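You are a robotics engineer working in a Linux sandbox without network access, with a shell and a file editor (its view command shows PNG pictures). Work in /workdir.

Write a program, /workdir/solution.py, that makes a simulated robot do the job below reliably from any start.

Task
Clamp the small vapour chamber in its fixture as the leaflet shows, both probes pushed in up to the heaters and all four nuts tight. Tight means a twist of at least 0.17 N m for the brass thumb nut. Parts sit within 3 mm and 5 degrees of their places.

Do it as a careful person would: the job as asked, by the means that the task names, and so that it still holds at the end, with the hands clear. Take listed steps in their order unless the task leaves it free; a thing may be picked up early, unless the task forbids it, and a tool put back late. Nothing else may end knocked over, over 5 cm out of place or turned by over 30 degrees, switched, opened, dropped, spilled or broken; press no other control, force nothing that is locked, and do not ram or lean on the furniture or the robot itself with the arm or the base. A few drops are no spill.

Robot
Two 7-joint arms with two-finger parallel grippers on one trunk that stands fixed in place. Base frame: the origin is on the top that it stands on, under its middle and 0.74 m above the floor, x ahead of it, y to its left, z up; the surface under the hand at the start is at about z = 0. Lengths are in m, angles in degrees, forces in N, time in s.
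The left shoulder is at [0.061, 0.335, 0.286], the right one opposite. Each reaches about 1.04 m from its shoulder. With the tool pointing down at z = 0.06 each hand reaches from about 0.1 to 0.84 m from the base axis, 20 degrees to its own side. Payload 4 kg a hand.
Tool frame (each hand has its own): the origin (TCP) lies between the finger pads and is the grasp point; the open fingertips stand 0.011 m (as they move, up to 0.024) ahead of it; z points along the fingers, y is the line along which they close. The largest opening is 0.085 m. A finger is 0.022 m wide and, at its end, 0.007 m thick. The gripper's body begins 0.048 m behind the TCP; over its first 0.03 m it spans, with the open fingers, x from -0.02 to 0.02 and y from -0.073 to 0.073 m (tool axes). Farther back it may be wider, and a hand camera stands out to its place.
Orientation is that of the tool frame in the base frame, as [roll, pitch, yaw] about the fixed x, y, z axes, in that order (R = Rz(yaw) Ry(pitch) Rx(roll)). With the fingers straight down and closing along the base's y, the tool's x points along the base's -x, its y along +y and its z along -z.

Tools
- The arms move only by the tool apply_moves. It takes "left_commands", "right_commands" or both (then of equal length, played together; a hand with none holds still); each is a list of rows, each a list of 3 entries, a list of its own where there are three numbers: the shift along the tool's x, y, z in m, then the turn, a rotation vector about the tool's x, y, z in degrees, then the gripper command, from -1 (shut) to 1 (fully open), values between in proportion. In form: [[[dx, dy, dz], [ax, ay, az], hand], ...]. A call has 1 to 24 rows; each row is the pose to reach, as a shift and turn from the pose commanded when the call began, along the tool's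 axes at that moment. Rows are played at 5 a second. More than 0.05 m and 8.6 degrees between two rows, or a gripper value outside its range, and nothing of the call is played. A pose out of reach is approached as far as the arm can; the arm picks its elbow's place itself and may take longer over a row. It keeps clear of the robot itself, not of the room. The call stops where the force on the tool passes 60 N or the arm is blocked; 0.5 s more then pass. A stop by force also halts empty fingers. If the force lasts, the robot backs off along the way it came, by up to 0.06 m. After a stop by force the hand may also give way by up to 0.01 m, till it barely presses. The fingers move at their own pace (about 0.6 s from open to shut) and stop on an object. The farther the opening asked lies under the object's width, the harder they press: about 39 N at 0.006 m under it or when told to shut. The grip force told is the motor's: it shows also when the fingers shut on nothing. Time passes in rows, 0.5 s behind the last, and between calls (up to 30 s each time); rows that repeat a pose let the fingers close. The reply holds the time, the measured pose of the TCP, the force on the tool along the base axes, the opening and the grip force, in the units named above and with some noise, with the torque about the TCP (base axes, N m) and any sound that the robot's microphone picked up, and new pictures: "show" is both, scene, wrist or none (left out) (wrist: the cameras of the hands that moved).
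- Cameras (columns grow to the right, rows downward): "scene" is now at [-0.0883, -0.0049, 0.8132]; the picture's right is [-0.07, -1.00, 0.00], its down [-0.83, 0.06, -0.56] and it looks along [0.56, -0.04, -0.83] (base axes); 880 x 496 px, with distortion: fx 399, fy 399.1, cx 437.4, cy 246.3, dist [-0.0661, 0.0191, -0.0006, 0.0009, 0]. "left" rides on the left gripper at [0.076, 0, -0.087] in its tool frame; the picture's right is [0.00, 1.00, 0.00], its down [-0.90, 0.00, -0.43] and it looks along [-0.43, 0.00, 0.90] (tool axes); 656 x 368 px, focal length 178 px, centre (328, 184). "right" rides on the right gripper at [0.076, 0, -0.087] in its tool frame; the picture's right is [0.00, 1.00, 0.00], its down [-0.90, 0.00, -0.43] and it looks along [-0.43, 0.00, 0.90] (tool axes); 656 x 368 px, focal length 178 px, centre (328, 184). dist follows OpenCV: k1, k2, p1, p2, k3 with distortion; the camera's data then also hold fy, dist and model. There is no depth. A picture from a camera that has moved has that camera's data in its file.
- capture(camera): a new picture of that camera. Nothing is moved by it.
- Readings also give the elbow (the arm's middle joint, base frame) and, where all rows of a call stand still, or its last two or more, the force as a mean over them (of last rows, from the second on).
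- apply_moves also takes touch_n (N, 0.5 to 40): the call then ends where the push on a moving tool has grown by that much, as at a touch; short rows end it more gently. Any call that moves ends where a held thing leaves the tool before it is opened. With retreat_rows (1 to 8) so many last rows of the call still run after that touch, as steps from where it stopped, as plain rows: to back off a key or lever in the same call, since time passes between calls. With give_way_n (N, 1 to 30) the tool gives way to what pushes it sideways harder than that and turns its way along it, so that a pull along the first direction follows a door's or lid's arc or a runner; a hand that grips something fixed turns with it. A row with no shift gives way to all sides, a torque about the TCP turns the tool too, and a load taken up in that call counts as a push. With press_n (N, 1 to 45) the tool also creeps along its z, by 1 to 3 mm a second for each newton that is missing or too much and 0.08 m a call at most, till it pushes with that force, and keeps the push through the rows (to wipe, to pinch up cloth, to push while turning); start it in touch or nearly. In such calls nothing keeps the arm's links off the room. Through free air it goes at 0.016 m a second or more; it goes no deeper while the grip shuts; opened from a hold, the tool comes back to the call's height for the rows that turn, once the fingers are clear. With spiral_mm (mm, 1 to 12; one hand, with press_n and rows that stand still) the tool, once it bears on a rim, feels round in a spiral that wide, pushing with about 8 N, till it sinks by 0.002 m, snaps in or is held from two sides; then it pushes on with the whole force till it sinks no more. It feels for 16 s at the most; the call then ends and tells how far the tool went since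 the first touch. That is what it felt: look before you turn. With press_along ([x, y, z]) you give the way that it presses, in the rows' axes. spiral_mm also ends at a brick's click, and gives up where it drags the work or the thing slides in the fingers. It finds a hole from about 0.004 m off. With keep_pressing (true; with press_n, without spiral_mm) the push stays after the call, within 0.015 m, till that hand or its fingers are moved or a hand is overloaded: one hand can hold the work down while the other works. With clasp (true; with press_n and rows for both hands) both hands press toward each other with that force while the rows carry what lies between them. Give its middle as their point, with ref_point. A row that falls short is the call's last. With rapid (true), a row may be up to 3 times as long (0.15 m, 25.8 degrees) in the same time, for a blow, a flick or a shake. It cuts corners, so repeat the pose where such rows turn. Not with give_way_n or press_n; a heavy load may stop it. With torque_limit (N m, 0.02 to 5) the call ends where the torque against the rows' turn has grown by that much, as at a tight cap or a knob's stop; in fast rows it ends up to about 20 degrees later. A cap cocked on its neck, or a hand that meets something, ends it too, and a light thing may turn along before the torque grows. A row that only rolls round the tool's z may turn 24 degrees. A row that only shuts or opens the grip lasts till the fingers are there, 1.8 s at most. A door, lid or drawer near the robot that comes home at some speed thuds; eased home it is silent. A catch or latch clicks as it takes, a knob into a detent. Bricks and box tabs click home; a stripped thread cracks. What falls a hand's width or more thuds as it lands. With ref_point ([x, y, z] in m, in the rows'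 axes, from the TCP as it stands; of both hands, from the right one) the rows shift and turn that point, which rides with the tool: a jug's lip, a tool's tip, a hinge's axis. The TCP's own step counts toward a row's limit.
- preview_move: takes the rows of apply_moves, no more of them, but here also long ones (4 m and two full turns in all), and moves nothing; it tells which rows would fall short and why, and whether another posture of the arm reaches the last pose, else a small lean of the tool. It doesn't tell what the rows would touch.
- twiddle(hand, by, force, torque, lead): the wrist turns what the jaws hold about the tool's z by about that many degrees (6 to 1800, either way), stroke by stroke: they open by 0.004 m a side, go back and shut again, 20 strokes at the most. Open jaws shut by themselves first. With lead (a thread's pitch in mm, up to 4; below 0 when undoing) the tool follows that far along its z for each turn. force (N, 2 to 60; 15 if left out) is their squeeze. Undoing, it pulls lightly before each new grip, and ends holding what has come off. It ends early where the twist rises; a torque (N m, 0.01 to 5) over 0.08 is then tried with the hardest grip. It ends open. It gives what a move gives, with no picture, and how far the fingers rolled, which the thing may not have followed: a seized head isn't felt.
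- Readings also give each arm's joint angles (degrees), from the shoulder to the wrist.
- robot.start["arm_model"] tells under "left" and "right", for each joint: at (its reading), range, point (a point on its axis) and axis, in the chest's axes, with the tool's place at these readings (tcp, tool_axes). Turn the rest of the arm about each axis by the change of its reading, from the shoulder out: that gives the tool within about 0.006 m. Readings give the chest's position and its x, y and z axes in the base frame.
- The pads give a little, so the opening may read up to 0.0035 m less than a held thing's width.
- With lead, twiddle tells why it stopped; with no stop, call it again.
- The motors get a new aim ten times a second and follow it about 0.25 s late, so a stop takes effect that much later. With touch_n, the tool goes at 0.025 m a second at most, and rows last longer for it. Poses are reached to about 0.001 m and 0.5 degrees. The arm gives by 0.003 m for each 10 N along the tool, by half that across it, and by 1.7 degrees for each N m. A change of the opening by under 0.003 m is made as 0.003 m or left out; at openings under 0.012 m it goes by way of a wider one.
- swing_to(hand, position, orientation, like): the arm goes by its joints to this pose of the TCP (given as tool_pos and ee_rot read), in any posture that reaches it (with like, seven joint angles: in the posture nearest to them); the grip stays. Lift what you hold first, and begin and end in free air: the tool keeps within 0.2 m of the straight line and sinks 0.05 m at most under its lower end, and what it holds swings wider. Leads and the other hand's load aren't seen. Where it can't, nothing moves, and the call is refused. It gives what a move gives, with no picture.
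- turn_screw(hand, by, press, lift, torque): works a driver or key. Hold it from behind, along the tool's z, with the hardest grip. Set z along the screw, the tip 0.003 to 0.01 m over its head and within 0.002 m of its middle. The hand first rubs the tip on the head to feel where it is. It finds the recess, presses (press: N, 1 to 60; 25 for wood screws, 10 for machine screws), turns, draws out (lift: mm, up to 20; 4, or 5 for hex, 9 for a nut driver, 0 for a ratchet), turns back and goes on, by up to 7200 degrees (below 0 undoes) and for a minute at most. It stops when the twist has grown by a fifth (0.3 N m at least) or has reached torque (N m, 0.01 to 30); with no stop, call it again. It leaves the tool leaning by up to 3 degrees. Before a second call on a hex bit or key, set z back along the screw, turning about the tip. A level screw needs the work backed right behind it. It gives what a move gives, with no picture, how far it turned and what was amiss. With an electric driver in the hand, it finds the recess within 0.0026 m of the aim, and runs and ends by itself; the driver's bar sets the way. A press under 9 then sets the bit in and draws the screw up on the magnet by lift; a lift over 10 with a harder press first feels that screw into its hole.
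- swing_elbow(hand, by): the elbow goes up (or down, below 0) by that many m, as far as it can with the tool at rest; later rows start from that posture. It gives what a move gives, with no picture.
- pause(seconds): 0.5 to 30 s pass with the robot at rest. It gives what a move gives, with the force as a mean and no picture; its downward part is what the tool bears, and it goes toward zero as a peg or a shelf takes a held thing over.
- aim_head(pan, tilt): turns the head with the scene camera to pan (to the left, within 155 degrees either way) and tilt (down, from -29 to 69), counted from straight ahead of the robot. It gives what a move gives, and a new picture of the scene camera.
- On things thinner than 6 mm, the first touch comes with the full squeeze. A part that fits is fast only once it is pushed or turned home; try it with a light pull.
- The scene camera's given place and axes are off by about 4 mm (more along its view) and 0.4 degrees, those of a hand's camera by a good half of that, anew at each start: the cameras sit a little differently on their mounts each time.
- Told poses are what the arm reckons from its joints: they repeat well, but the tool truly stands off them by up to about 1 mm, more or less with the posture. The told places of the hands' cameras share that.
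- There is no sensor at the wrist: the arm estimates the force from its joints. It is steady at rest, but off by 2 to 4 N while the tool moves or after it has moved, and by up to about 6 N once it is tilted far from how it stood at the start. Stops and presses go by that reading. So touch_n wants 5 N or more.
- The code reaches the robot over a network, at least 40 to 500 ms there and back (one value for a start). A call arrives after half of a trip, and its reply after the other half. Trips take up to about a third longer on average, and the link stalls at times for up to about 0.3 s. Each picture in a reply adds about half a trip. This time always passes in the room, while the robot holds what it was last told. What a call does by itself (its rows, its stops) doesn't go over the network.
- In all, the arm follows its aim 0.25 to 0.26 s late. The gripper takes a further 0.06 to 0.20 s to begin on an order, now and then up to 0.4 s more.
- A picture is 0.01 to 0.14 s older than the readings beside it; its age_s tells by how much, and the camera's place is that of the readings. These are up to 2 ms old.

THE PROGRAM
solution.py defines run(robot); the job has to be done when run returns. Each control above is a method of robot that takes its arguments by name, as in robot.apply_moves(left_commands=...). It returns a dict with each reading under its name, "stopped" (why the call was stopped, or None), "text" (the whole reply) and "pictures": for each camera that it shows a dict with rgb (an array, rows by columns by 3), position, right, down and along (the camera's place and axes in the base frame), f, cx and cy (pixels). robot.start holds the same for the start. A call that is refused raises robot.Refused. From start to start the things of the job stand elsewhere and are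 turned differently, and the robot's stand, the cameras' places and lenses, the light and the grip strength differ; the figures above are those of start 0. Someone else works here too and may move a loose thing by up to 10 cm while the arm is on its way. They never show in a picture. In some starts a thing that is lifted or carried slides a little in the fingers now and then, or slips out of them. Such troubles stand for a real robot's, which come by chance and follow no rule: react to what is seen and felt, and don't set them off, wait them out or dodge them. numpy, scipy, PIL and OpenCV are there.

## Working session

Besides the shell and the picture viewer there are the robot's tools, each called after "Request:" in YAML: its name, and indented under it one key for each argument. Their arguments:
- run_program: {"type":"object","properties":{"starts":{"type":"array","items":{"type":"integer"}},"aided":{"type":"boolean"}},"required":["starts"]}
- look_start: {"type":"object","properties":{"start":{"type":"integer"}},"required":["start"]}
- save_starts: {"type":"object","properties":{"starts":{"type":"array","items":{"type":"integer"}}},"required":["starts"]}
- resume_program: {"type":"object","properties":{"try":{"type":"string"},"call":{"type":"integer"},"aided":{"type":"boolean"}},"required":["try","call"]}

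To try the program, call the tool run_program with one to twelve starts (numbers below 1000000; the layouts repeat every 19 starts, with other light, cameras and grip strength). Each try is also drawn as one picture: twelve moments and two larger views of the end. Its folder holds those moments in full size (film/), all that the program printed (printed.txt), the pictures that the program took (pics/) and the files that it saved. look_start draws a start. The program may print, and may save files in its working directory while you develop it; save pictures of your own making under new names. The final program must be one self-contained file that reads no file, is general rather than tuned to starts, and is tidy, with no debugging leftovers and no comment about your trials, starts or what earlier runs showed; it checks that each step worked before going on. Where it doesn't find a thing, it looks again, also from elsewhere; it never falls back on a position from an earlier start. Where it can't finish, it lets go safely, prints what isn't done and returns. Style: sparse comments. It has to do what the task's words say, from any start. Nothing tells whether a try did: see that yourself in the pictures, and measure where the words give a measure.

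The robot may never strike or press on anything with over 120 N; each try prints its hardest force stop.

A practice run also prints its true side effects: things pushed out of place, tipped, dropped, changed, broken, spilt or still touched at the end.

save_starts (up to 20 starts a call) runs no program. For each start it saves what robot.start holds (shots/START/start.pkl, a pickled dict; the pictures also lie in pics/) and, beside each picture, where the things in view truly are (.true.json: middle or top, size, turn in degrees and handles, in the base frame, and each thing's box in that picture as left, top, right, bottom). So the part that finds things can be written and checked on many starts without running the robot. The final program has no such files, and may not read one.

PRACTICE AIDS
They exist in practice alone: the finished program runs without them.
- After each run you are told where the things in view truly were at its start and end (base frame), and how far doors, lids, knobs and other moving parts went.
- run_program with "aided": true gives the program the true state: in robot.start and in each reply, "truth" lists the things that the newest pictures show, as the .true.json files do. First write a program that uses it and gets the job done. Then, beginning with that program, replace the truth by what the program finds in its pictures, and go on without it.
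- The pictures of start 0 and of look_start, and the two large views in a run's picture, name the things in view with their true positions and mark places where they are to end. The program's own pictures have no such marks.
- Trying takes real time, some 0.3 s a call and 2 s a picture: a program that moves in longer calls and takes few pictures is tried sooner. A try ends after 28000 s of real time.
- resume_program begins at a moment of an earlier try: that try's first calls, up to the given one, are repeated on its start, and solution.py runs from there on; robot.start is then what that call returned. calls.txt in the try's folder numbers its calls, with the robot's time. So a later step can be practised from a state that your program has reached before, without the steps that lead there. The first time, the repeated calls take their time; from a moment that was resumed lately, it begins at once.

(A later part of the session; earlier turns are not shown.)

```bash
cd /workdir && cat src/d_plan.py src/e_bench.py
```

```text
# ---------------------------------------------------------------- planning

# How a part is held to be fitted: the hand's yaw on it, where the fingertips go, and the width between them.
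GRIPS = {
    "cradle": [(0, (0, 0, -4), 50), (90, (0, 0, -4), 80)],
    "heater": [(0, (x, 0, 4.5), 20) for x in (0, 2.5, -2.5)],
    "probe": [(180, (0, 0, -5), 16), (0, (0, 0, -5), 16)],
    "chamber": [(0, (0, 0, -1.8), 50), (180, (0, 0, -1.8), 50), (90, (0, -2.5, -1.8), 80), (-90, (0, -2.5, -1.8), 80)],
    "sink": [(0, (0, 0, 10), 49), (90, (0, 0, 10), 76)],
    "sleeve": [(0, (0, 0, 0), 16)],
    "nut": [(0, (0, 0, -3), 25)],
}
STAND_OFF = 48
STEEPEST = 64


class Grasp:
    """A way to hold a part: offset is the tool's pose in the part's frame."""

    def __init__(self, kind, yaw, spot, width, pitch=0.0, roll=0.0):
        self.width, self.cost = width, 0.0
        self.opening = min(WIDEST, width + 10)
        self.release = min(WIDEST, width + 5)
        low = spot[2] - 11 * abs(np.sin(np.radians(pitch)))
        bottom = {"chamber": -1.8, "sink": 7}.get(kind, 2 - SHAPES[kind].half[2])
        lift = max(0, bottom - low) * (abs(pitch) < STEEPEST and not roll)
        self.offset = frame(roll=roll) @ backed(tool(*(spot + lift * Z), yaw, pitch), tips(width))


def fine_grasps(kind):
    return [Grasp(kind, *grip, pitch) for pitch in ((0,) if kind == "nut" else (0, 12, -12)) for grip in GRIPS[kind]]


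@functools.cache
def rough_grasps(kind):
    """All the ways to hold a part well enough to put it somewhere else."""
    shape, grasps = SHAPES[kind], {}
    sides = {(yaw, spot[1], width, 0) for yaw, spot, width in GRIPS[kind]}
    sides |= {(yaw, 0, 25, 0) for yaw in (20, -20) if kind == "heater"}
    sides |= {(0, 0, 2 * shape.half[2], 90)} if kind in ("heater", "sleeve", "nut") else set()
    for (yaw, y, width, roll), pitch in itertools.product(sorted(sides), range(-180, 180, 15)):
        flats = FINS if kind == "sink" else shape.boxes[0]
        if not SYMMETRY[kind] and not roll:
            flats = box((-2, 2), (-2, 2), (-shape.half[2], shape.half[2]))
        pad = lattice(1, 0.1, 11 * X, 15 * Z) + (tips(width) - 15) * Z
        axes = tool(0, 0, 0, yaw, pitch)[:3, :3]
        for back, aside in itertools.product((-6, 0, 4, 8, 16, 28), (0, 0.4, -0.4)):
            spot = flats[:3, 3] + y * Y + axes @ (aside * shape.half[:2].min(), 0, -back)
            grasp = Grasp(kind, yaw, spot, width, pitch, roll)
            touch = apply(grasp.offset, pad)
            touch = touch[(np.abs(apply(inv(flats), touch)) < 1).all(1)]
            if len(touch) >= 8 and gap(grasp.offset @ hand(grasp.opening), shape.boxes[:1 + (kind == "sink")]) > 1:
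                grasp.cost = 100 / (len(touch) + 6) + norm(touch.mean(0) - flats[:3, 3]) / 8 + 4 * (yaw % 90 > 0)
                grasps[grasp.offset.round().tobytes()] = grasp
    return list(grasps.values())


def slant(poses):
    """How far tools lean from pointing straight down; infinite beyond what will do over a bench."""
    angle = np.degrees(np.arccos(np.clip(-poses[..., 2, 2], -1, 1)))
    return np.where(angle < STEEPEST, angle, np.inf)


def clearance(arm, pose, opening, room, load=NO_BOXES):
    """The room left around the hand and its load; none if the arm's links come near anything."""
    boxes = pose @ hand(opening)
    heights = corners(boxes)[..., 2]
    if heights.min() < -0.8 or gap(arm.limbs(pose), room) < 8:
        return -1.0
    return min(gap(np.r_[boxes, pose @ load], np.r_[room, TRUNK, arm.column]), heights[4:].min())


def strain(arm, pose, opening, room):
    """The cost of working at a pose and coming there along the tool; infinite where that is not possible."""
    if slant(pose) == np.inf or arm.slack(pose) < 0:
        return np.inf
    slack, free = min(arm.slack(pose), arm.slack(backed(pose, STAND_OFF))), np.inf
    for by in (0, 0.5, 1):
        free = min(free, clearance(arm, backed(pose, by * STAND_OFF), opening, room))
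        if slack < 0 or free < 0.3:
            return np.inf
    setbacks = sum(2 + 6 * (norm(turn_between(pose, p)) < 25) for p in arm.shunned if distance(pose, p) < 60)
    return (slant(pose) / 8 + 12 / (free + 1) + 60 / (slack + 10) + max(0.0, abs(arm.roll(pose) - 180) - 130) / 20
            + max(0.0, -arm.sign * pose[1, 3] / 100) + setbacks)


def options(arm, kind, pose, grasp, opening, room):
    """The feasible ways to have a part at that pose in that grasp, as (cost, twin pose)."""
    costs = [(strain(arm, twin @ grasp.offset, opening, room), twin) for twin in twins(kind, pose)]
    return [c for c in costs if c[0] < np.inf]


def vantages(arm, spot, height, sight, room):
    """Tool poses from which the hand's camera has a spot in that line of sight, the easiest first."""
    poses = []
    for pitch, yaw in itertools.product((0, 20, -20, 40), range(0, 360, 20)):
        pose = tool(0, 0, 0, yaw, pitch)
        line = pose[:3, :3] @ (*sight, 1)
        pose[:3, 3] = spot + line * height / line[2] - pose[:3, :3] @ CAMERA[:3, 3]
        if arm.slack(pose) > 0 and clearance(arm, pose, WIDEST, room) > 18:
            cost = abs(pitch) / 5 + 60 / (arm.slack(pose) + 10) + abs(arm.roll(pose) - 180) / 100
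            poses.append((cost + abs(wrap(yaw - yaw_of(arm.aim))) / 80, pose))
    return [pose for _, pose in sorted(poses, key=lambda p: p[0])]


def track(arm, start, stops, goal, step):
    """Poses from start to goal by way of the stops; the tool has done its turning before the last stretch."""
    points = np.array([start[:2, 3], *stops, goal[:2, 3]])
    marks = np.r_[0, np.cumsum(norm(np.diff(points, axis=0), axis=1) + 0.01)]
    turned, spin = max(marks[-1] - 110, 0.3 * marks[-1]), arm.spin(start, goal)
    poses, share = [start], 0.0
    for mark in np.union1d(marks[1:], turned):
        before, share = share, min(1.0, mark / turned)
        pose = blend(start, goal, share, spin)
        pose[:2, 3] = [np.interp(mark, marks, p) for p in points.T]
        pose[2, 3] = np.interp(mark, marks[[0, -1]], (start[2, 3], goal[2, 3]))
        poses += between(poses[-1], pose, step, (share - before) * spin)
    return poses


def flight(arm, start, stops, goal, opening, load, room):
    """A track raised just enough to clear everything, and its cost.

    A load is kept low and over bare mat, where a fall does least harm.
    """
    step, margin, floor = (22, 10, 33) if len(load) else (40, 18, 45)
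    poses = track(arm, start, stops, goal, step)
    least = min(0, arm.slack(start), arm.slack(goal)) - 5
    ends = [(max(clearance(arm, moved(end, up * Z), opening, room, load) for up in (0, 20, 40)), end) for end in (start, goal)]
    body = np.r_[hand(opening), load]
    heights, lowest = [], []
    for pose in poses:
        lowest.append(pose[2, 3] + floor - corners(pose @ body)[..., 2].min())
        z = lowest[-1] if len(load) else max(lowest[-1], pose[2, 3])
        while z > lowest[-1] + 25 and arm.slack(at_height(pose, z + 25)) < least:
            z -= 25
        needed = min([margin] + [free - 1 + 0.1 * distance(pose, end) for free, end in ends])
        while (free := clearance(arm, at_height(pose, z), opening, room, load)) < needed:
            z += max(3, needed - free, (z - lowest[-1]) / 8)
            if z > SAFE_HEIGHT + 60:
                return np.inf, None
        if arm.slack(at_height(pose, z)) < least:
            return np.inf, None
        heights.append(z)
    count = np.arange(len(poses))
    heights = (heights - step * np.maximum(0, np.abs(count - count[:, None]) - 1) * 1.5).max(1)
    poses = [start] + [at_height(p, z) for p, z in zip(poses, heights)] + [goal]
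    if min(arm.slack(p) for p in poses) < least:
        return np.inf, None
    over = [len(load) and gap(moved(p, (low - z - floor + 2) * Z) @ load, room) < 8 for p, z, low in zip(poses[1:], heights, lowest)]
    lengths = norm(np.diff([p[:3, 3] for p in poses], axis=0), axis=1)
    risks = 1 + (heights - lowest) / 20 + 4 * np.array(over)
    rows = [p for a, b in zip(poses, poses[1:]) if not np.allclose(a, b, atol=0.01) for p in between(a, b, step + 8)]
    return lengths @ np.r_[risks, risks[-1]], rows + [goal]


def routes(arm, start, goal, opening, load, room):
    """Ways through free air from start to goal, the best first."""
    a, b = start[:2, 3], goal[:2, 3]
    gates = list(b + circle(150, 8))
    vias = list((a + b) / 2 + circle(60 + 0.25 * norm(b - a), 8))
    vias += [p for p in arm.shoulder[:2] + circle(430, 12) if p[0] > arm.shoulder[0] + 100]
    choices = [(p,) for p in gates + vias] + list(itertools.product(vias, gates))
    choices = [()] + sorted(choices, key=lambda stops: norm(np.diff([a, *stops, b], axis=0), axis=1).sum() + 60 * len(stops))
    batch = 24 if len(load) else 1
    for first in range(0, 72, batch):
        found = [flight(arm, start, stops, goal, opening, load, room) for stops in choices[first:first + batch]]
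        yield from (rows for cost, rows in sorted(found, key=lambda f: f[0]) if rows)


# ---------------------------------------------------------------- the bench

class Step:
    """A part's seat in the fixture, how far it goes in from which side, and how much of that is thread."""

    def __init__(self, name, kind, seat, depth, way=Z, thread=0.0):
        self.name, self.kind, self.seat, self.depth, self.way, self.thread = name, kind, seat, depth, way, thread


STEPS = ([Step("cradle", "cradle", frame(0, 0, 21, 90), 35.5)]
         + [Step(f"heater {n}", "heater", frame(0, y, 29.5), 12) for n, y in enumerate(POCKETS, 1)]
         + [Step(f"probe {n}", "probe", frame(-73.5, y, 20.3), 16, -X) for n, y in enumerate(POCKETS, 1)]
         + [Step("chamber", "chamber", frame(0, 0, 43.25, -90), 6.5), Step("heat sink", "sink", frame(0, 0, 49, 90), 43)]
         + [Step(f"sleeve {n}", "sleeve", frame(x, y, 66), 35) for n, (x, y) in enumerate(STUDS, 1)]
         + [Step(f"nut {n}", "nut", frame(x, y, 87.5), 9, thread=6.5) for n, (x, y) in enumerate(STUDS, 1)])


class Bench:
    """What is known of the bench: the fixture, the leaflet, the loose parts and the steps that are done."""

    def __init__(self, fixture, leaflet):
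        self.fixture, self.leaflet = fixture, leaflet
        self.loose, self.done, self.duds, self.views = [], [], [], []

    def open_steps(self, kind=None):
        return [step for step in STEPS if step not in self.done and kind in (None, step.kind)]

    def seat(self, step):
        return self.fixture @ step.seat

    def way(self, step):
        return self.fixture[:3, :3] @ step.way

    def fitted(self, steps):
        return np.concatenate([NO_BOXES] + [self.seat(step) @ SHAPES[step.kind].boxes for step in steps])

    def room(self, without=None):
        parts = [p for kind in NEEDED for n, p in enumerate(self.candidates(kind))
                 if p is not without and (p.score > 0.55 or p.score > 0.25 and n < len(self.open_steps(kind)))]
        return np.concatenate([self.fixture @ PLATE.boxes, self.fixture @ REST, self.fitted(self.done),
                               self.leaflet @ LEAFLET.boxes] + [p.boxes for p in parts])

    def on_fixture(self, spot, margin=0.0):
        x, y, _ = apply(inv(self.fixture), spot)
        return abs(x + 23) < 75 + margin and abs(y) < 90 + margin or abs(x + 23) < 14 and abs(y) < 116

    def open_mat(self, spot):
        """Whether a loose part may lie at a spot."""
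        x, y, _ = apply(inv(self.leaflet), spot)
        behind = x > 210 or x > 30 and abs(y) < 200
        x, y, _ = apply(inv(self.fixture), spot)
        return not (behind or self.on_fixture(spot)) and x > -480 and abs(y) < 650 and 75 < norm(spot[:2]) < 1100 and spot[0] > -20

    def note(self, view):
        """Brings the list of loose parts up to date with a picture, and tells which of them it shows."""
        known = view.cover(np.r_[view.screens, self.fixture @ PLATE.boxes[:2], self.fixture @ REST[:1]])
        view = view.behind(self.fixture @ PLATE.boxes[:1], self.fitted(self.done), self.leaflet @ LEAFLET.boxes[:1])
        self.views = self.views[-11:] + [view]
        found = [seen_again(p, view) for p in self.loose if view.sees(p.spot[None])[0] and view.pixel(p.spot) < CLOSE]
        for kind in NEEDED:
            for spot, yaw in proposals(view, kind, known & (COLOUR[kind] in ("pale", "black"))) if self.open_steps(kind) else ():
                if self.open_mat(spot) and view.pixel(spot) < 3.5 and view.sees(spot[None] * (1, 1, 2))[0]:
                    found.append(recognise(kind, spot, yaw, view))
        found = sifted(p for p in found if p.studied or p.kind == "chamber" or gap(p.boxes[:1], self.fixture @ REST) > -1)
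        self.loose = [old for old in self.loose if not old.gone(view)
                      and not any(old.overlaps(new) and new.merit + 0.1 > old.merit for new in found)]
        self.loose += [new for new in found if not any(new.overlaps(old) for old in self.loose)]
        return found

    def add(self, part):
        self.forget(part)
        self.loose.append(part)

    def forget(self, part):
        self.loose = [p for p in self.loose if not p.overlaps(part) or p.kind != part.kind and p.score > 0.55]

    def trust(self, part):
        return part.merit - 0.3 * sum(kind == part.kind and norm(spot - part.spot) < 30 for kind, spot in self.duds)

    def candidates(self, kind):
        """The loose parts of a kind, the surest first."""
        return sorted((p for p in self.loose if p.kind == kind), key=lambda p: -self.trust(p))

    def strays(self):
        """The parts that lie astray on the fixture, the topmost first."""
        return sorted((p for p in self.loose if p.studied and self.on_fixture(p.spot, 15)), key=lambda p: -p.spot[2])

    def standing_out(self, part, step):
        """How far a part that has entered a seat still stands out of it; None if it has not entered."""
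        seat, way = self.seat(step), self.way(step)
        offset = part.spot - seat[:3, 3]
        out = offset @ way
        turn = norm(turn_between(nearest_twin(part.kind, part.pose, seat), seat))
        entered = part.kind == step.kind and turn < (7 if SYMMETRY[part.kind] else 12) and norm(offset - out * way) < 2.5
        return out if entered and -3 < out < step.depth + 1 else None

    def alike(self, kind):
        """The known things that could be taken for a part of this kind."""
        same = [step for step in self.done if COLOUR[step.kind] == COLOUR[kind]]
        boxes = [self.fitted(same)] + [p.boxes for p in self.loose if p.score > 0.55 and (p.on_mat or p.kind != kind)]
        if kind == "sleeve":
            boxes += [self.fixture @ PLATE.boxes, self.leaflet @ LEAFLET.boxes[:1], self.fixture @ REST]
        return np.concatenate(boxes + [self.fixture @ REST] * (kind == "sink"))

    def sits(self, step, view):
        """Whether a picture shows the part in its seat; None if it cannot tell."""
        seat, shape = self.seat(step), SHAPES[step.kind]
        view = view.behind(self.fitted([s for s in self.done if STEPS.index(s) > STEPS.index(step)]))
        if view.sees(upper_face(step.kind, seat)).mean() < 0.6:
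            return None
        pose = fit(shape, seat, [view], (1.5, 1.5, 0, 0, 0, 1.5), 2)
        return support(shape, pose, view) > 0.3 and distance(pose, seat) < 2.5

    def free_spots(self, part):
        """Spots of bare mat where a part can be set down, those on its way to the fixture first."""
        room, size = self.room(part), norm(part.shape.half[:2]) + 25
        spots = [apply(self.fixture, s) for s in lattice(360, 30) - 23 * X if -200 < s[0] < 100]
        for spot in sorted(spots, key=lambda s: norm(s - part.spot) + 1.3 * norm(s - self.fixture[:3, 3])):
            rim = spot + level(np.r_[circle(size, 12), circle(size / 2, 6)], 0)
            if (self.open_mat(spot) and gap(frame(*spot)[None] @ box((-size, size), (-size, size), (0, 30)), room) > 5
                    and any((view.sees(rim) & view.has("mat", rim)).mean() > 0.9 for view in self.views)):
                yield spot
```

```bash
cd /workdir && sed -n 1,270p src/f_job.py
```

```text
# ---------------------------------------------------------------- the job

TWIST = 0.3
STUDY_SIGHTS = ((-0.25, 0), (0.1, 0.65), (-0.3, -0.7))


class Plan:
    """An arm takes a part from pick to place: the seat of the step, or without a step a spot on the mat."""

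    def __init__(self, cost, arm, part, grasp, pick, place, step=None):
        self.cost, self.arm, self.part, self.grasp = cost, arm, part, grasp
        self.pick, self.place, self.step = pick, place, step
        self.held = inv(grasp.offset)
        self.entered, self.route = False, []


class Job:
    def __init__(self, robot):
        self.robot = robot
        self.arms = [Arm(robot, side) for side in ("left", "right")]
        self.active, self.bench = None, None
        self.fixtures = {}
        self.disturbed = False

    # ------------------------------------------------------------ getting about

    def room(self, arm, without=None):
        other = self.arms[arm is self.arms[0]]
        pose = other.home if other is self.active else other.aim
        boxes = np.r_[pose @ hand(WIDEST), other.limbs(pose), other.column]
        return np.r_[boxes, self.bench.room(without)] if self.bench else boxes

    def route(self, arm, start, goal, opening, load, without=None):
        """A way that is free and that the robot's own preview passes."""
        found = routes(arm, start, goal, opening, load, self.room(arm, without))
        return next((poses for poses in itertools.islice(found, 5) if arm.reaches(poses)), None)

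    def go(self, arm, goal, route=None):
        """Takes an arm through free air to a pose. The other arm goes home first."""
        if self.active not in (arm, None):
            self.park()
        self.active = arm
        if arm in self.fixtures:
            self.bench.fixture = self.fixtures[arm]
        route = route or self.route(arm, arm.aim, goal, round(arm.holding or arm.opening), arm.load)
        if route is None and not arm.holding and self.straighten(arm):
            route = self.route(arm, arm.aim, goal, round(arm.opening), NO_BOXES)
        arrived = route is not None and arm.play(route)
        arm.check_load()
        if not arrived:
            arm.shunned.append(goal)
            raise Trouble(f"the {arm.side} arm " + ("was stopped on its way" if route else "finds no way"))
        if norm((arm.aim - arm.pose)[:3, 3]) > 1.5:
            arm.settle(goal, 1)

    def straighten(self, arm):
        """Rises above everything and swings home into a plain posture."""
        outward = arm.aim[:2, 3] - arm.shoulder[:2]
        above = tool(*(arm.shoulder[:2] + 460 * outward / norm(outward)), SAFE_HEIGHT, yaw_of(arm.aim))
        for high in (arm.home, above, at_height(arm.aim, SAFE_HEIGHT)):
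            route = self.route(arm, arm.aim, high, round(arm.opening), NO_BOXES)
            if route and arm.play(route):
                arm.swing(arm.home)
                return True
        return False

    def park(self):
        arm = self.active
        if arm:
            self.go(arm, arm.home)
            if arm.joints[1] < 0 or max(abs(arm.joints[2]), abs(arm.joints[4])) > 60:
                arm.swing(arm.home)
        self.active = None

    # ------------------------------------------------------------ looking

    def scene(self, pan=None, tilt=None):
        self.park()
        reply = self.robot.capture(camera="scene") if pan is None else self.robot.aim_head(pan=pan, tilt=tilt)
        return View(reply["pictures"]["scene"], np.concatenate([arm.pose @ hand(WIDEST) for arm in self.arms]))

    def look_at(self, arm, spot, height, sight=STUDY_SIGHTS[0], unlike=()):
        """A picture of a spot from so high above it, with the hand turned otherwise than in the given views."""
        poses = [pose for pose in vantages(arm, spot, height, sight, self.room(arm))
                 if all(abs(wrap(yaw_of(pose) - yaw_of(view.tool))) > 75 for view in unlike)]
        arm.opening = WIDEST
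        for pose in poses[:9:3]:
            with contextlib.suppress(Trouble):
                self.go(arm, pose)
                return arm.look()
        raise Trouble(f"the {arm.side} hand cannot look there")

    def views_of(self, spot, height, sights):
        """Pictures of a spot along these lines of sight, by whichever hand gets there."""
        for arm in sorted(self.arms, key=lambda a: abs(norm((a.shoulder - spot)[:2]) - 480) - 120 * (a is self.active)):
            views = []
            for sight in sights:
                with contextlib.suppress(Trouble):
                    views.append(self.look_at(arm, spot, height, sight))
            if len(views) >= min(2, len(sights)):
                return views
        return []

    def survey(self):
        for arm in self.arms:
            arm.move(at_height(arm.aim, SAFE_HEIGHT))
        for arm in self.arms:
            self.go(arm, arm.home)
        for aim in ((), (0, 60), (-35, 55), (35, 55), (0, 42)):
            scene = self.scene(*aim)
            poses, sure = find_fixture(scene)
            if sure > 0.45:
                break
        else:
            raise Trouble("the fixture is not to be seen")
        leaflets = [find_leaflet(scene, pose) for pose in poses]
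        front = int(leaflets[1][1] > leaflets[0][1])
        self.bench = Bench(poses[front], leaflets[front][0])
        self.bench.note(scene)
        for arm in self.arms:
            self.gauge(arm)

    def gauge(self, arm):
        """Measures the fixture with this arm's own camera, from three sides."""
        pose, views = self.bench.fixture, []
        for height in (300, 220, 220):
            views.append(self.look_at(arm, apply(pose, -23 * X), height, unlike=views))
            if len(views) == 1:
                guesses = [pose @ frame(yaw=a) for a in (-3, -1.5, 0, 1.5, 3)]
                pose = fit(PLATE, best_match(PLATE, guesses, lattice(30, 2), views[0]), views)
        pose = fit(PLATE, pose, views, (3, 3, 1, 0, 0, 2), reach=2)
        if min(support(PLATE, pose, view) for view in views) < 0.45:
            raise Trouble("the fixture cannot be measured")
        self.bench.fixture = self.fixtures[arm] = pose
        self.bench.leaflet = fit(LEAFLET, self.bench.leaflet, views, (10, 10, 0, 0, 0, 2), reach=6)
        for view in views:
            self.bench.note(view)

    def glance(self, spot, height=260):
        for view in self.views_of(spot * (1, 1, 0), height, STUDY_SIGHTS[:1]):
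            self.bench.note(view)

    def locate(self, kind, spot):
        """Studies from several sides where a part lies near a spot, and how."""
        bench, part, views = self.bench, None, []
        for _ in range(2):
            top = 40 if bench.on_fixture(spot, 40) else 0
            views += self.views_of(np.r_[spot[:2], top], 185, STUDY_SIGHTS)
            screens = np.r_[bench.fitted(bench.done), bench.fixture @ np.r_[PLATE.boxes[:1], PLATE.screens]]
            part = views and study(kind, spot, [view.behind(screens) for view in views[-3:]], bench.alike(kind))
            if not part or norm((part.spot - spot)[:2]) < 70:
                break
            spot = part.spot
        if part and part.score > 0.2:
            bench.add(part)
            for step in bench.open_steps(kind):
                out = bench.standing_out(part, step)
                if out is not None and out < 1.3 and not step.thread:
                    bench.forget(part)
                    bench.done.append(step)
        for view in views:
            bench.note(view)

    def search(self, kind, last=None):
        """The loose parts of a kind; looks further and further afield till one is known."""
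        bench = self.bench
        looks = [(self.glance, last, 280)] if last is not None else []
        looks += [(lambda *aim: bench.note(self.scene(*aim)), *aim) for aim in ((0, 60), (-35, 62), (35, 62), (0, 45))]
        spots = [apply(bench.fixture, (x, y, 0)) for y in (330, -330, 0) for x in (-200, 100)]
        looks += [(self.glance, spot) for spot in spots if bench.open_mat(spot)]
        looks += [(self.locate, kind, bench.fixture[:3, 3])]
        for look, *where in looks + [(lambda: None,)]:
            for clue in bench.candidates(kind)[:4]:
                if clue in bench.loose and -0.35 < bench.trust(clue) <= bench.trust(bench.candidates(kind)[0]) < 0.15:
                    self.glance(clue.spot, 200)
                    if not any(p.overlaps(clue) and p.merit > 0.15 for p in bench.candidates(kind)):
                        bench.duds += [(kind, clue.spot)] * 2
            parts = [p for p in bench.candidates(kind) if bench.trust(p) >= 0.15]
            if parts:
                return parts[:len(bench.open_steps(kind))]
            look(*where)
        raise Trouble(f"no {kind} is to be found")

    def audit(self):
        """Looks whether all that was fitted is still in its seat, and where the rest has gone."""
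        bench = self.bench
        views = self.views_of(apply(bench.fixture, (-23, 0, 40)), 200, STUDY_SIGHTS)
        verdicts = {step: [bench.sits(step, view) for view in views] for step in bench.done}
        amiss = [step for step, seen in verdicts.items() if False in seen and True not in seen]
        for step in amiss[::-1]:
            print(f"The {step.name} is not seen in its seat.")
            bench.done.remove(step)
            self.locate(step.kind, bench.seat(step)[:3, 3])
        self.disturbed = False

    # ------------------------------------------------------------ planning

    def plan(self, part, step):
        """The best way to seat a part, or else to set it down where it can be taken anew."""
        plan = None
        for other in self.bench.open_steps(step.kind):
            if (out := self.bench.standing_out(part, other)) is not None:
                plan = self.plan_on(part, other, out)
        if plan is None and part.kind == step.kind and part.upright:
            plan = self.plan_direct(part, step, fine_grasps(part.kind), part)
        return plan or self.plan_relay(part)

    def plan_direct(self, part, step, grasps, without):
        plans = []
        for arm, grasp in itertools.product(self.arms, grasps):
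            room = self.room(arm, without)
            picks = options(arm, part.kind, part.pose, grasp, grasp.opening, room)
            puts = options(arm, part.kind, self.bench.seat(step), grasp, grasp.release, room) if picks else []
            for (a, pick), (b, place) in itertools.product(picks, puts):
                spin = abs(arm.roll(pick @ grasp.offset) - arm.roll(place @ grasp.offset))
                plans.append(Plan(a + b + spin / 200 + (arm is not self.active), arm, part, grasp, pick, place, step))
        return min(plans, key=lambda p: p.cost, default=None)

    def plan_on(self, part, step, out):
        """A way to take hold of a part that has entered its seat, to bring it home."""
        shift = out * self.bench.way(step)
        plans = [Plan(cost + (arm is not self.active), arm, part, grasp, pick, moved(pick, -shift), step)
                 for arm, grasp in itertools.product(self.arms, fine_grasps(part.kind))
                 for cost, pick in options(arm, part.kind, moved(self.bench.seat(step), shift), grasp, grasp.release, self.room(arm, part))]
        for plan in plans:
            plan.entered = True
        return min(plans, key=lambda p: p.cost, default=None)

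    def places(self, part, stance):
        """Poses on the mat for a part in that stance; upright ones are such that it can be fitted from there."""
        step = self.bench.open_steps(part.kind)[0]
        upright = stance[2, 2] > 0.5
        for spot in itertools.islice(self.bench.free_spots(part), 0, 60, 4):
            for yaw in range(0, SYMMETRY[part.kind] or 1 if upright else 180, 45):
                place = frame(*spot, yaw) @ frame(z=part.shape.rest_height(stance)) @ stance
                if not upright or self.plan_direct(Part(part.kind, place), step, fine_grasps(part.kind)[:2], part):
                    yield place

    def plan_relay(self, part):
        """A way to move a part to a better spot: upright if that can be done in one go, or else on its side."""
        kind, best = part.kind, None
        for stance in [np.eye(4)] + [LYING, inv(LYING)] * (kind not in ("probe", "chamber", "sink")):
            places = list(itertools.islice(self.places(part, stance), 16))
            ways = [(grasp.cost + (lean + slant(twins(kind, stance) @ grasp.offset).min()) / 8, grasp, pick)
                    for grasp in rough_grasps(kind)
                    for pick, lean in zip(twins(kind, part.pose), slant(twins(kind, part.pose) @ grasp.offset))]
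            rooms = {arm: self.room(arm, part) for arm in self.arms}
            for least, grasp, pick in sorted((w for w in ways if w[0] < np.inf), key=lambda w: w[0]):
                if best and best.cost < least + 8:
                    break
                for arm, room in rooms.items():
                    cost = grasp.cost + strain(arm, pick @ grasp.offset, grasp.opening, room) + (arm is not self.active)
                    if cost < (best.cost - 2 if best else np.inf):
                        put, place = self.best_place(arm, part, pick, grasp, places)
                        if cost + put < (best.cost if best else np.inf):
                            best = Plan(cost + put, arm, part, grasp, pick, place)
            if best:
                return best
        return None

    def best_place(self, arm, part, pick, grasp, places):
        room, roll, found = self.room(arm, part), arm.roll(pick @ grasp.offset), []
        for n, place in enumerate(places):
            found += [(cost + n / 8 + abs(arm.roll(twin @ grasp.offset) - roll) / 100, twin)
                      for cost, twin in options(arm, part.kind, place, grasp, grasp.opening, room)]
            if len(found) > 6:
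                break
        return min(found, key=lambda f: f[0], default=(np.inf, None))
```

```bash
cd /workdir && sed -n 270,503p src/f_job.py; cat tmp/harness.py dv.py
```

```text
        return min(found, key=lambda f: f[0], default=(np.inf, None))

    def hover(self, plan):
        """Where the tool pauses before the part goes into its place."""
        before = self.bench.way(plan.step) * (plan.step.depth + 10) if plan.step else 25 * Z
        return moved(plan.place @ inv(plan.held), before)

    # ------------------------------------------------------------ handling

    def approach(self, step):
        """Brings a hand over the next part to be moved, till a close look agrees with the plan."""
        bench, last = self.bench, None
        for _ in range(10):
            parts = bench.strays()[:1] or self.search(step.kind, last)
            if not bench.open_steps(step.kind):
                raise Trouble(f"the {step.kind} is in its seat already")
            parts.sort(key=lambda p: norm(p.spot - (bench.seat(step)[:3, 3] if last is None else last)) - 300 * bench.trust(p))
            plan = next(filter(None, (self.plan(part, step) for part in parts)), None)
            part = plan.part if plan else parts[0]
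            last = part.spot
            if plan:
                arm, before = plan.arm, bench.fixture
                arm.opening = min(WIDEST, max(55, plan.grasp.width + 30))
                self.go(arm, backed(plan.pick @ plan.grasp.offset, STAND_OFF))
                if plan.step:
                    plan.place = bench.fixture @ inv(before) @ plan.place
                view = arm.look()
                seen = [p for p in bench.note(view) if p.kind == part.kind and p.overlaps(part) and (p.studied or p.score > 0.55)]
                if seen and self.agrees(plan, seen[0], view):
                    return plan
                if seen or part.gone(view):
                    continue
            bench.duds.append((part.kind, part.spot))
            bench.forget(part)
            self.locate(part.kind, part.spot)
        raise Trouble(f"no {step.kind} can be taken")

    def agrees(self, plan, part, view):
        """Whether the plan suits a part as it is seen now; if so, the plan is brought up to date."""
        arm, kind, grasp = plan.arm, part.kind, plan.grasp
        self.bench.add(part)
        pose = part.pose
        if part.on_mat:
            pose = at_height(pose, self.bench.fixture[2, 3] + part.shape.rest_height(pose))
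            pose = fit(part.shape, pose, [view], steady(kind, pose), 1.5)
        if plan.entered:
            out = self.bench.standing_out(part, plan.step)
            pose = pose if out is None else moved(plan.place, out * self.bench.way(plan.step))
        pick = nearest_twin(kind, pose, plan.pick)
        if distance(pick, plan.pick) > 8 or norm(turn_between(pick, plan.pick)) > 12:
            return False
        plan.part, plan.pick = part, pick
        goal = pick @ grasp.offset
        if strain(arm, goal, grasp.release if plan.entered else grasp.opening, self.room(arm, part)) == np.inf:
            return False
        if not plan.entered:
            plan.route = self.route(arm, moved(goal, 12 * Z), self.hover(plan), grasp.width, plan.held @ part.shape.boxes, part)
        if plan.route is None or not arm.reaches([goal, plan.place @ grasp.offset][:1 + plan.entered]):
            arm.shunned += [goal, plan.place @ grasp.offset]
            return False
        return True

    def take(self, plan):
        arm, grasp, kind = plan.arm, plan.grasp, plan.part.kind
        goal = plan.pick @ grasp.offset
        self.bench.forget(plan.part)
        arm.opening = grasp.release if plan.entered else grasp.opening
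        arm.move(backed(goal, STAND_OFF - 8), 8)
        arm.feel(goal, 12)
        if norm((arm.pose - goal)[:3, 3]) > 3:
            arm.shunned.append(goal)
            raise Trouble(f"the fingers met something above the {kind}")
        arm.settle(goal, 0.7)
        plan.held[[0, 2], 3] = (inv(arm.pose) @ plan.pick)[[0, 2], 3]
        arm.grip(0)
        if not -3.5 < arm.width - grasp.width < 2 and (plan.step or abs(arm.width - grasp.width) > 6):
            arm.shunned.append(goal)
            raise Trouble(f"the fingers closed to {arm.width:.0f} mm on the {kind}")
        arm.load, arm.holding = plan.held @ plan.part.shape.boxes, arm.width
        self.check_hold(plan)

    def carry(self, plan):
        arm = plan.arm
        free = arm.move(moved(arm.aim, 12 * Z), 6, touch_n=20)
        arm.check_load()
        if not free:
            raise Trouble(f"the {plan.part.kind} is stuck")
        self.go(arm, self.hover(plan), plan.route and plan.route[:-1] + [self.hover(plan)])

    def check_hold(self, plan):
        """Looks how the part sits between the fingers."""
        view, shape = plan.arm.look(), plan.part.shape
        plan.arm.check_load()
        seen = inv(view.tool) @ fit(shape, view.tool @ plan.held, [view], (3, 1, 0, 0, 0, 0), 2, view.tool[:3, :3])
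        plan.held[0, 3] += 0.4 * (seen - plan.held)[0, 3]

    def push(self, plan, aside=(0, 0, 0)):
        """Feels the held part home, and tells whether it got there."""
        arm, way = plan.arm, self.bench.way(plan.step)
        goal = moved(plan.place @ inv(plan.held), plan.step.thread * way + aside)
        if (arm.pose - goal)[:3, 3] @ way > -1:
            arm.feel(moved(goal, -3 * way), 8, 3.8)
        arm.check_load()
        return (arm.pose - goal)[:3, 3] @ way < 1.5

    def insert(self, plan):
        """Puts the held part into its seat; where it does not enter, a little to one side or the other."""
        arm, step = plan.arm, plan.step
        way = self.bench.way(step)
        if plan.entered and self.push(plan):
            return
        across = self.bench.fixture[:3, 1] if step.kind == "probe" else np.cross(plan.place[:3, :3] @ plan.held[1, :3], way)
        for a, b in ((0, 0), (1.2, 0), (-1.2, 0), (0, 1), (0, -1)):
            if a or b or plan.entered:
                arm.feel(moved(arm.aim, way * ((self.hover(plan) - arm.aim)[:3, 3] @ way)), 20)
            self.check_hold(plan)
            aside = a * across + b * np.cross(way, across)
            arm.settle(moved(plan.place @ inv(plan.held), way * (step.depth + 1.5) + aside))
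            if self.push(plan, aside):
                return
        arm.feel(moved(arm.aim, way * ((self.hover(plan) - arm.aim)[:3, 3] @ way)), 20)
        arm.shunned.append(plan.place @ plan.grasp.offset)
        raise Trouble(f"the {step.name} does not go in")

    def screw(self, plan):
        """Runs a nut down its stud till it is tight on its sleeve."""
        arm = plan.arm
        arm.load, arm.holding = NO_BOXES, 0
        if not any(arm.twiddle(1080, TWIST) for _ in range(5)):
            raise Trouble(f"the {plan.step.name} does not get tight")

    def set_down(self, plan):
        arm = plan.arm
        arm.feel(moved(plan.place @ inv(plan.held), -6 * Z), 7)
        arm.check_load()
        self.let_go(arm, max(plan.grasp.opening, arm.width + 10))
        self.bench.add(Part(plan.part.kind, plan.place, 0.6))

    def let_go(self, arm, opening):
        arm.load, arm.holding = NO_BOXES, 0
        arm.grip(min(WIDEST, opening))
        arm.feel(backed(arm.aim, 12), 20)
        arm.move(backed(arm.aim, STAND_OFF - 12), 12)

    def put_aside(self, plan):
        """Sets the held part down on the mat, or failing that on what is under it."""
        arm, part = plan.arm, Part(plan.part.kind, plan.arm.pose @ plan.held)
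        stance = np.eye(4) if plan.step else frame(yaw=-yaw_of(plan.place)) @ moved(plan.place, -plan.place[:3, 3])
        places = list(itertools.islice(self.places(part, stance), 16))
        plan.step = None
        for _ in range(3):
            plan.place = self.best_place(arm, part, part.pose, plan.grasp, places)[1]
            with contextlib.suppress(Trouble):
                if arm.holding and plan.place is not None:
                    self.go(arm, self.hover(plan))
                    return self.set_down(plan)
        if arm.holding:
            arm.feel(moved(arm.aim, -part.spot[2] * Z), 7)
        self.release(plan)

    def release(self, plan):
        """Gets the hand clear of a part that it has lost or missed, and finds the part again."""
        arm = plan.arm
        spot = (arm.pose @ plan.held)[:3, 3]
        self.disturbed |= self.bench.on_fixture(spot, 40)
        self.let_go(arm, max(arm.opening, arm.width + 5))
        self.locate(plan.part.kind, spot)

    def do(self, step):
        """Moves one part: into its seat, or to where it can be taken better."""
        plan = self.approach(step)
        arm, step = plan.arm, plan.step
        self.disturbed |= self.bench.on_fixture(plan.part.spot, 15) and not plan.entered
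        try:
            self.take(plan)
            if not plan.entered:
                self.carry(plan)
            if not step:
                return self.set_down(plan)
            self.insert(plan)
            if step.thread:
                self.screw(plan)
        except Trouble as trouble:
            print(f"Trying again: {trouble}.")
            self.disturbed |= self.bench.on_fixture(arm.pose[:3, 3])
            return self.put_aside(plan) if arm.holding else self.release(plan)
        self.let_go(arm, max(plan.grasp.release, arm.opening))
        if self.bench.sits(step, arm.look()):
            self.bench.done.append(step)
        else:
            self.locate(step.kind, plan.place[:3, 3])

    def build(self):
        """Works through the open steps in their order, as long as there is headway."""
        bench, tries = self.bench, collections.Counter()
        while steps := bench.open_steps():
            tries[steps[0]] += 1
            if tries[steps[0]] > 12:
                raise Trouble(f"the {steps[0].name} does not get into its seat")
            try:
                if self.disturbed and not bench.strays():
                    self.audit()
                else:
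                    self.do(steps[0])
            except Trouble as trouble:
                print(f"Trying again: {trouble}.")
                tries[steps[0]] += 2
            if steps[0] in bench.done:
                bench.duds = []
                for arm in self.arms:
                    arm.shunned = []

    def work(self):
        self.survey()
        self.build()
        for step in STEPS:
            if step.thread:
                self.bench.done.remove(step)
                self.bench.add(Part(step.kind, self.bench.seat(step), 0.5, studied=True))
                self.build()
        self.audit()
        self.build()


def run(robot):
    job = Job(robot)
    try:
        job.work()
        print("The stack is built and clamped.")
    except Trouble as trouble:
        steps = job.bench.open_steps() if job.bench else STEPS
        print(f"Not finished, since {trouble}. Not done: {', '.join(step.name for step in steps)}.")
    with contextlib.suppress(Trouble):
        job.park()


import pickle, time, sys, traceback
np.set_printoptions(precision=1, suppress=True, linewidth=200)
LOG, STATE = [], {'t': 0.0, 'n': 0}
def print(*a):
    import builtins; builtins.print(*a); say('PRINT', *a)
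def say(*a):
    import builtins
    with open('trace.txt', 'a') as f: builtins.print(f"{STATE['n']:4d} {STATE['t']:6.1f}", *a, file=f)
def rel(a, b):
    d = inv(a) @ b
    return np.r_[d[:3, 3], turn_between(np.eye(4), d)]
def brief(x):
    if isinstance(x, Arm): return x.side[0].upper()
    if isinstance(x, Step): return x.name
    if isinstance(x, Part): return f'{x.kind}{x.spot} y{yaw_of(x.pose):.0f} t{tilt_of(x.pose):.0f} s{x.score:.2f} p{x.pixel:.1f}' + 'S' * bool(x.studied)
    if isinstance(x, Plan): return f'<{brief(x.arm)} c{x.cost:.1f} {brief(x.part)} w{x.grasp.width} t{slant(x.pick@x.grasp.offset):.0f},{slant(x.place@x.grasp.offset):.0f} {x.step.name if x.step else "via"+brief(x.place)}{" ENTERED"*x.entered}>'
    if isinstance(x, np.ndarray) and x.shape == (4, 4): return f'{x[:3, 3]}y{yaw_of(x):.0f}t{tilt_of(x):.0f}'
    if isinstance(x, np.ndarray) and x.size < 8: return str(x)
    if isinstance(x, (str, int, float, bool, np.bool_, type(None))): return str(x)[:12]
    return ''
class Spy:
    def __init__(self, robot): self.r = robot; self.start = robot.start; self.Refused = robot.Refused
    def __getattr__(self, name):
        def call(**k):
            STATE['n'] += 1
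            try: r = getattr(self.r, name)(**k)
            except self.r.Refused as e:
                say('REFUSED', name, str(e)[:200]); raise
            STATE['t'] = r.get('time', STATE['t']); STATE['reply'] = r
            odd = {a: b for a, b in r.items() if not a.startswith(('left', 'right', 'chest', 'head', 'time', 'text', 'pictures', 'truth', 'stopped', 'taken'))}
            if name == 'preview_move':
                if 'every row' not in r['text']: say('PREVIEW', r['text'][:220].replace('\n', ' '))
            elif r.get('stopped') or odd:
                s = 'left' if 'left_commands' in k or k.get('hand') == 'left' else 'right'
                if not ('touch_n' in k and 'as was asked' in str(r['stopped']) and not odd):
                    say('  .', name, str(r.get('stopped'))[:160], str(odd)[:300], r.get(s + '_tool_pos'), r.get(s + '_force'), r.get(s + '_moment'), r.get(s + '_gripper_width'))
            if name in ('swing_to', 'aim_head'): say('  .', name, k)
            return r
        return call
def traced(cls, name, after=None):
    f = getattr(cls, name)
    def g(self, *a, **k):
        t0 = time.process_time()
        try: r = f(self, *a, **k)
        except Trouble as e:
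            say('TROUBLE in', name, e); raise
        text = after(self, r, *a) if after else ' '.join(map(brief, a)) + ' -> ' + brief(r)
        if text: say(name, text, f'cpu{time.process_time() - t0:.0f}' * (time.process_time() - t0 > 3))
        return r
    setattr(cls, name, g)
def logged(self, view):
    job = STATE['job']; fr = sys._getframe(2); names = []
    plan = None
    while fr:
        if fr.f_code.co_name not in ('g', 'look', 'call'): names.append(fr.f_code.co_name)
        plan = plan or fr.f_locals.get('plan')
        fr = fr.f_back
    LOG.append(dict(tag='/'.join(names[:4]), n=STATE['n'], side=self.side, told=view.tool @ CAMERA, pose=view.pose, tool=view.tool, width=self.width,
                    truth=STATE['reply'].get('truth'), fixture=job.bench.fixture, leaflet=job.bench.leaflet, done=[s.name for s in job.bench.done],
                    loose=[(p.kind, p.pose, p.score, p.pixel, p.studied) for p in job.bench.loose],
                    plan=plan and dict(kind=plan.part.kind, pick=plan.pick, place=plan.place, held=plan.held.copy(), step=plan.step and plan.step.name)))
    pickle.dump(LOG, open('log.pkl', 'wb'))
def census(job):
    return ' '.join(f'{k}:' + ','.join(f'{p.score:.1f}' for p in job.bench.candidates(k) if p.score > 0.25) for k in NEEDED)
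def instrument():
    traced(Arm, 'look', logged)
    traced(Arm, 'feel', lambda s, r, goal, *a: norm(rel(goal, s.pose)[:3]) > 1.2 and f'{rel(goal, s.pose)} F{s.force}')
    traced(Job, 'gauge', lambda s, r, arm: f'{brief(arm)} {brief(s.bench.fixture)} leaflet {brief(s.bench.leaflet)} mount {np.median(arm.mounts, 0)} {census(s)}')
    traced(Job, 'plan', lambda s, r, part, *a: brief(r) if r else 'NONE ' + brief(part))
    traced(Job, 'agrees', lambda s, r, plan, part, v: f'{r} {brief(part)}')
    traced(Job, 'take', lambda s, r, plan: f'w{plan.arm.width:.1f} held {rel(inv(plan.grasp.offset), plan.held)} j{plan.arm.joints.round()}')
    traced(Job, 'check_hold', lambda s, r, plan: f'w{plan.arm.width:.1f} {rel(inv(plan.grasp.offset), plan.held)}')
    traced(Job, 'insert', lambda s, r, plan: f'{plan.step.name} {rel(plan.place, plan.arm.pose @ plan.held)}')
    for n in ('glance', 'locate', 'straighten', 'set_down', 'put_aside', 'release', 'screw', 'audit'): traced(Job, n)
    traced(Job, 'go', lambda *a: None)
    traced(Bench, 'sits', lambda s, r, step, v: None if r or r is None else f'{step.name} False')
    plain = study
    def studied(kind, *a):
        part = plain(kind, *a)
        near = [(np.round(np.multiply(t['centre'], 1000)), t['yaw'], t['tilt']) for t in STATE['reply'].get('truth') or [] if t['name'].endswith(kind) and norm(np.multiply(t['centre'], 1000)[:2] - a[0][:2]) < 200]
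        say('study', brief(part), 'TRUTH', near); return part
    globals()['study'] = studied
    init = Job.__init__
    def keep(self, robot): init(self, robot); STATE['job'] = self
    Job.__init__ = keep
plain_run = run
def run(robot):
    instrument()
    try: plain_run(Spy(robot))
    except Exception: say(traceback.format_exc()); print(traceback.format_exc()[-600:])
    say('END cpu', round(time.process_time()))
import sys; sys.path.insert(0,'/workdir')
from core import *
import pickle,json,glob,os
np.set_printoptions(precision=2,suppress=True,linewidth=200)
def rel(a, b):
    d = inv(a) @ b
    return np.r_[d[:3, 3], turn_between(np.eye(4), d)]
def picture(f):
    p=json.load(open(f[:-4]+'.json')); p['rgb']=cv2.imread(f)[...,::-1].copy(); return p
def logs(run):
    run=glob.glob(f'/workdir/runs/{run}*')[0]
    L=pickle.load(open(run+'/log.pkl','rb'))
    fs=sorted(f for f in glob.glob(run+'/pics/*.png') if not os.path.basename(f).startswith('000_') and 'scene' not in f)
    fs.sort(key=lambda f:int(os.path.basename(f).split('_')[0]))
    pos=np.array([json.load(open(f[:-4]+'.json'))['position'] for f in fs])*1e3; k=0
    for e in L:
        while norm(pos[k]-e['told'][:3,3])>3: k+=1
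        e['file']=fs[k]; k+=1
    return L
def view(e):
    p=picture(e['file']); v=View(p,e['tool']@hand(e['width'])[:7]); v.told,v.pose,v.tool,v.rgb=e['told'],e['pose'],e['tool'],p['rgb']; return v
def show(v,centre,r=60,s=5,marks=(),gamma=1.,flip=True,ry=None):
    ry=ry or r
    u0,v0=np.round(v.project(np.array([centre],float))[0]).astype(int)-(r,ry)
    im=cv2.warpAffine(np.ascontiguousarray(v.rgb[...,::-1]),np.array([[s,0,-u0*s],[0,s,-v0*s]],float),(2*r*s,2*ry*s),flags=cv2.INTER_CUBIC)
    im=(255*(im/255.)**gamma).astype(np.uint8)
    for k,pts in enumerate(marks):
        for p in (v.project(np.array(pts,float))-(u0,v0))*s: cv2.circle(im,tuple(np.round(p).astype(int)),1,[(255,255,0),(0,0,255),(255,0,255),(0,255,255)][k%4],-1)
    return np.ascontiguousarray(im[::-1,::-1]) if flip else im
def grid(ims,n):
    h=max(i.shape[0] for i in ims); w=max(i.shape[1] for i in ims)
    ims=[np.pad(i,((0,h-i.shape[0]),(0,w-i.shape[1]),(0,0))) for i in ims]
    while len(ims)%n: ims.append(ims[0]*0)
    return np.vstack([np.hstack(ims[k:k+n]) for k in range(0,len(ims),n)])
def save(ims,n=2,name='a'): cv2.imwrite(f'/workdir/tmp/{name}.png',grid(ims,n))
def wire(boxes,n=14):
    C=corners(boxes); out=[]
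    for c in C:
        for i in range(8):
            for b in (1,2,4):
                if not i&b: out+=list(np.linspace(c[i],c[i|b],n))
    return np.array(out)
def logs(run):
    run='/workdir/runs/'+run
    L=pickle.load(open(run+'/log.pkl','rb'))
    fs=[f for f in glob.glob(run+'/pics/*.png') if not os.path.basename(f).startswith('000_') and 'scene' not in f]
    fs.sort(key=lambda f:int(os.path.basename(f).split('_')[0]))
    pos=np.array([json.load(open(f[:-4]+'.json'))['position'] for f in fs])*1e3; k=0
    for e in L:
        while k<len(fs) and norm(pos[k]-e['told'][:3,3])>3: k+=1
        e['file']=fs[k] if k<len(fs) else None; k+=1
    return L
def at(L,n): return min(L,key=lambda e:abs(e.get('n',0)-n))
def truths(e):
    out=[]
    for t in e['truth'] or []:
        n=t['name'].split()[-1]; P=frame(*np.array(t['centre'])*1e3,t['yaw'])
        if n=='probe': P=P@frame(yaw=90,y=-24)
        if n=='chamber': P=P@frame(-7)
        if n=='sink': P=P@frame(z=-12)
        if n!='leaflet': out.append((n,P,t))
    return out
def full(v,s=1): return cv2.resize(np.ascontiguousarray(v.rgb[::-1,::-1,::-1]),None,fx=s,fy=s,interpolation=cv2.INTER_CUBIC)
```

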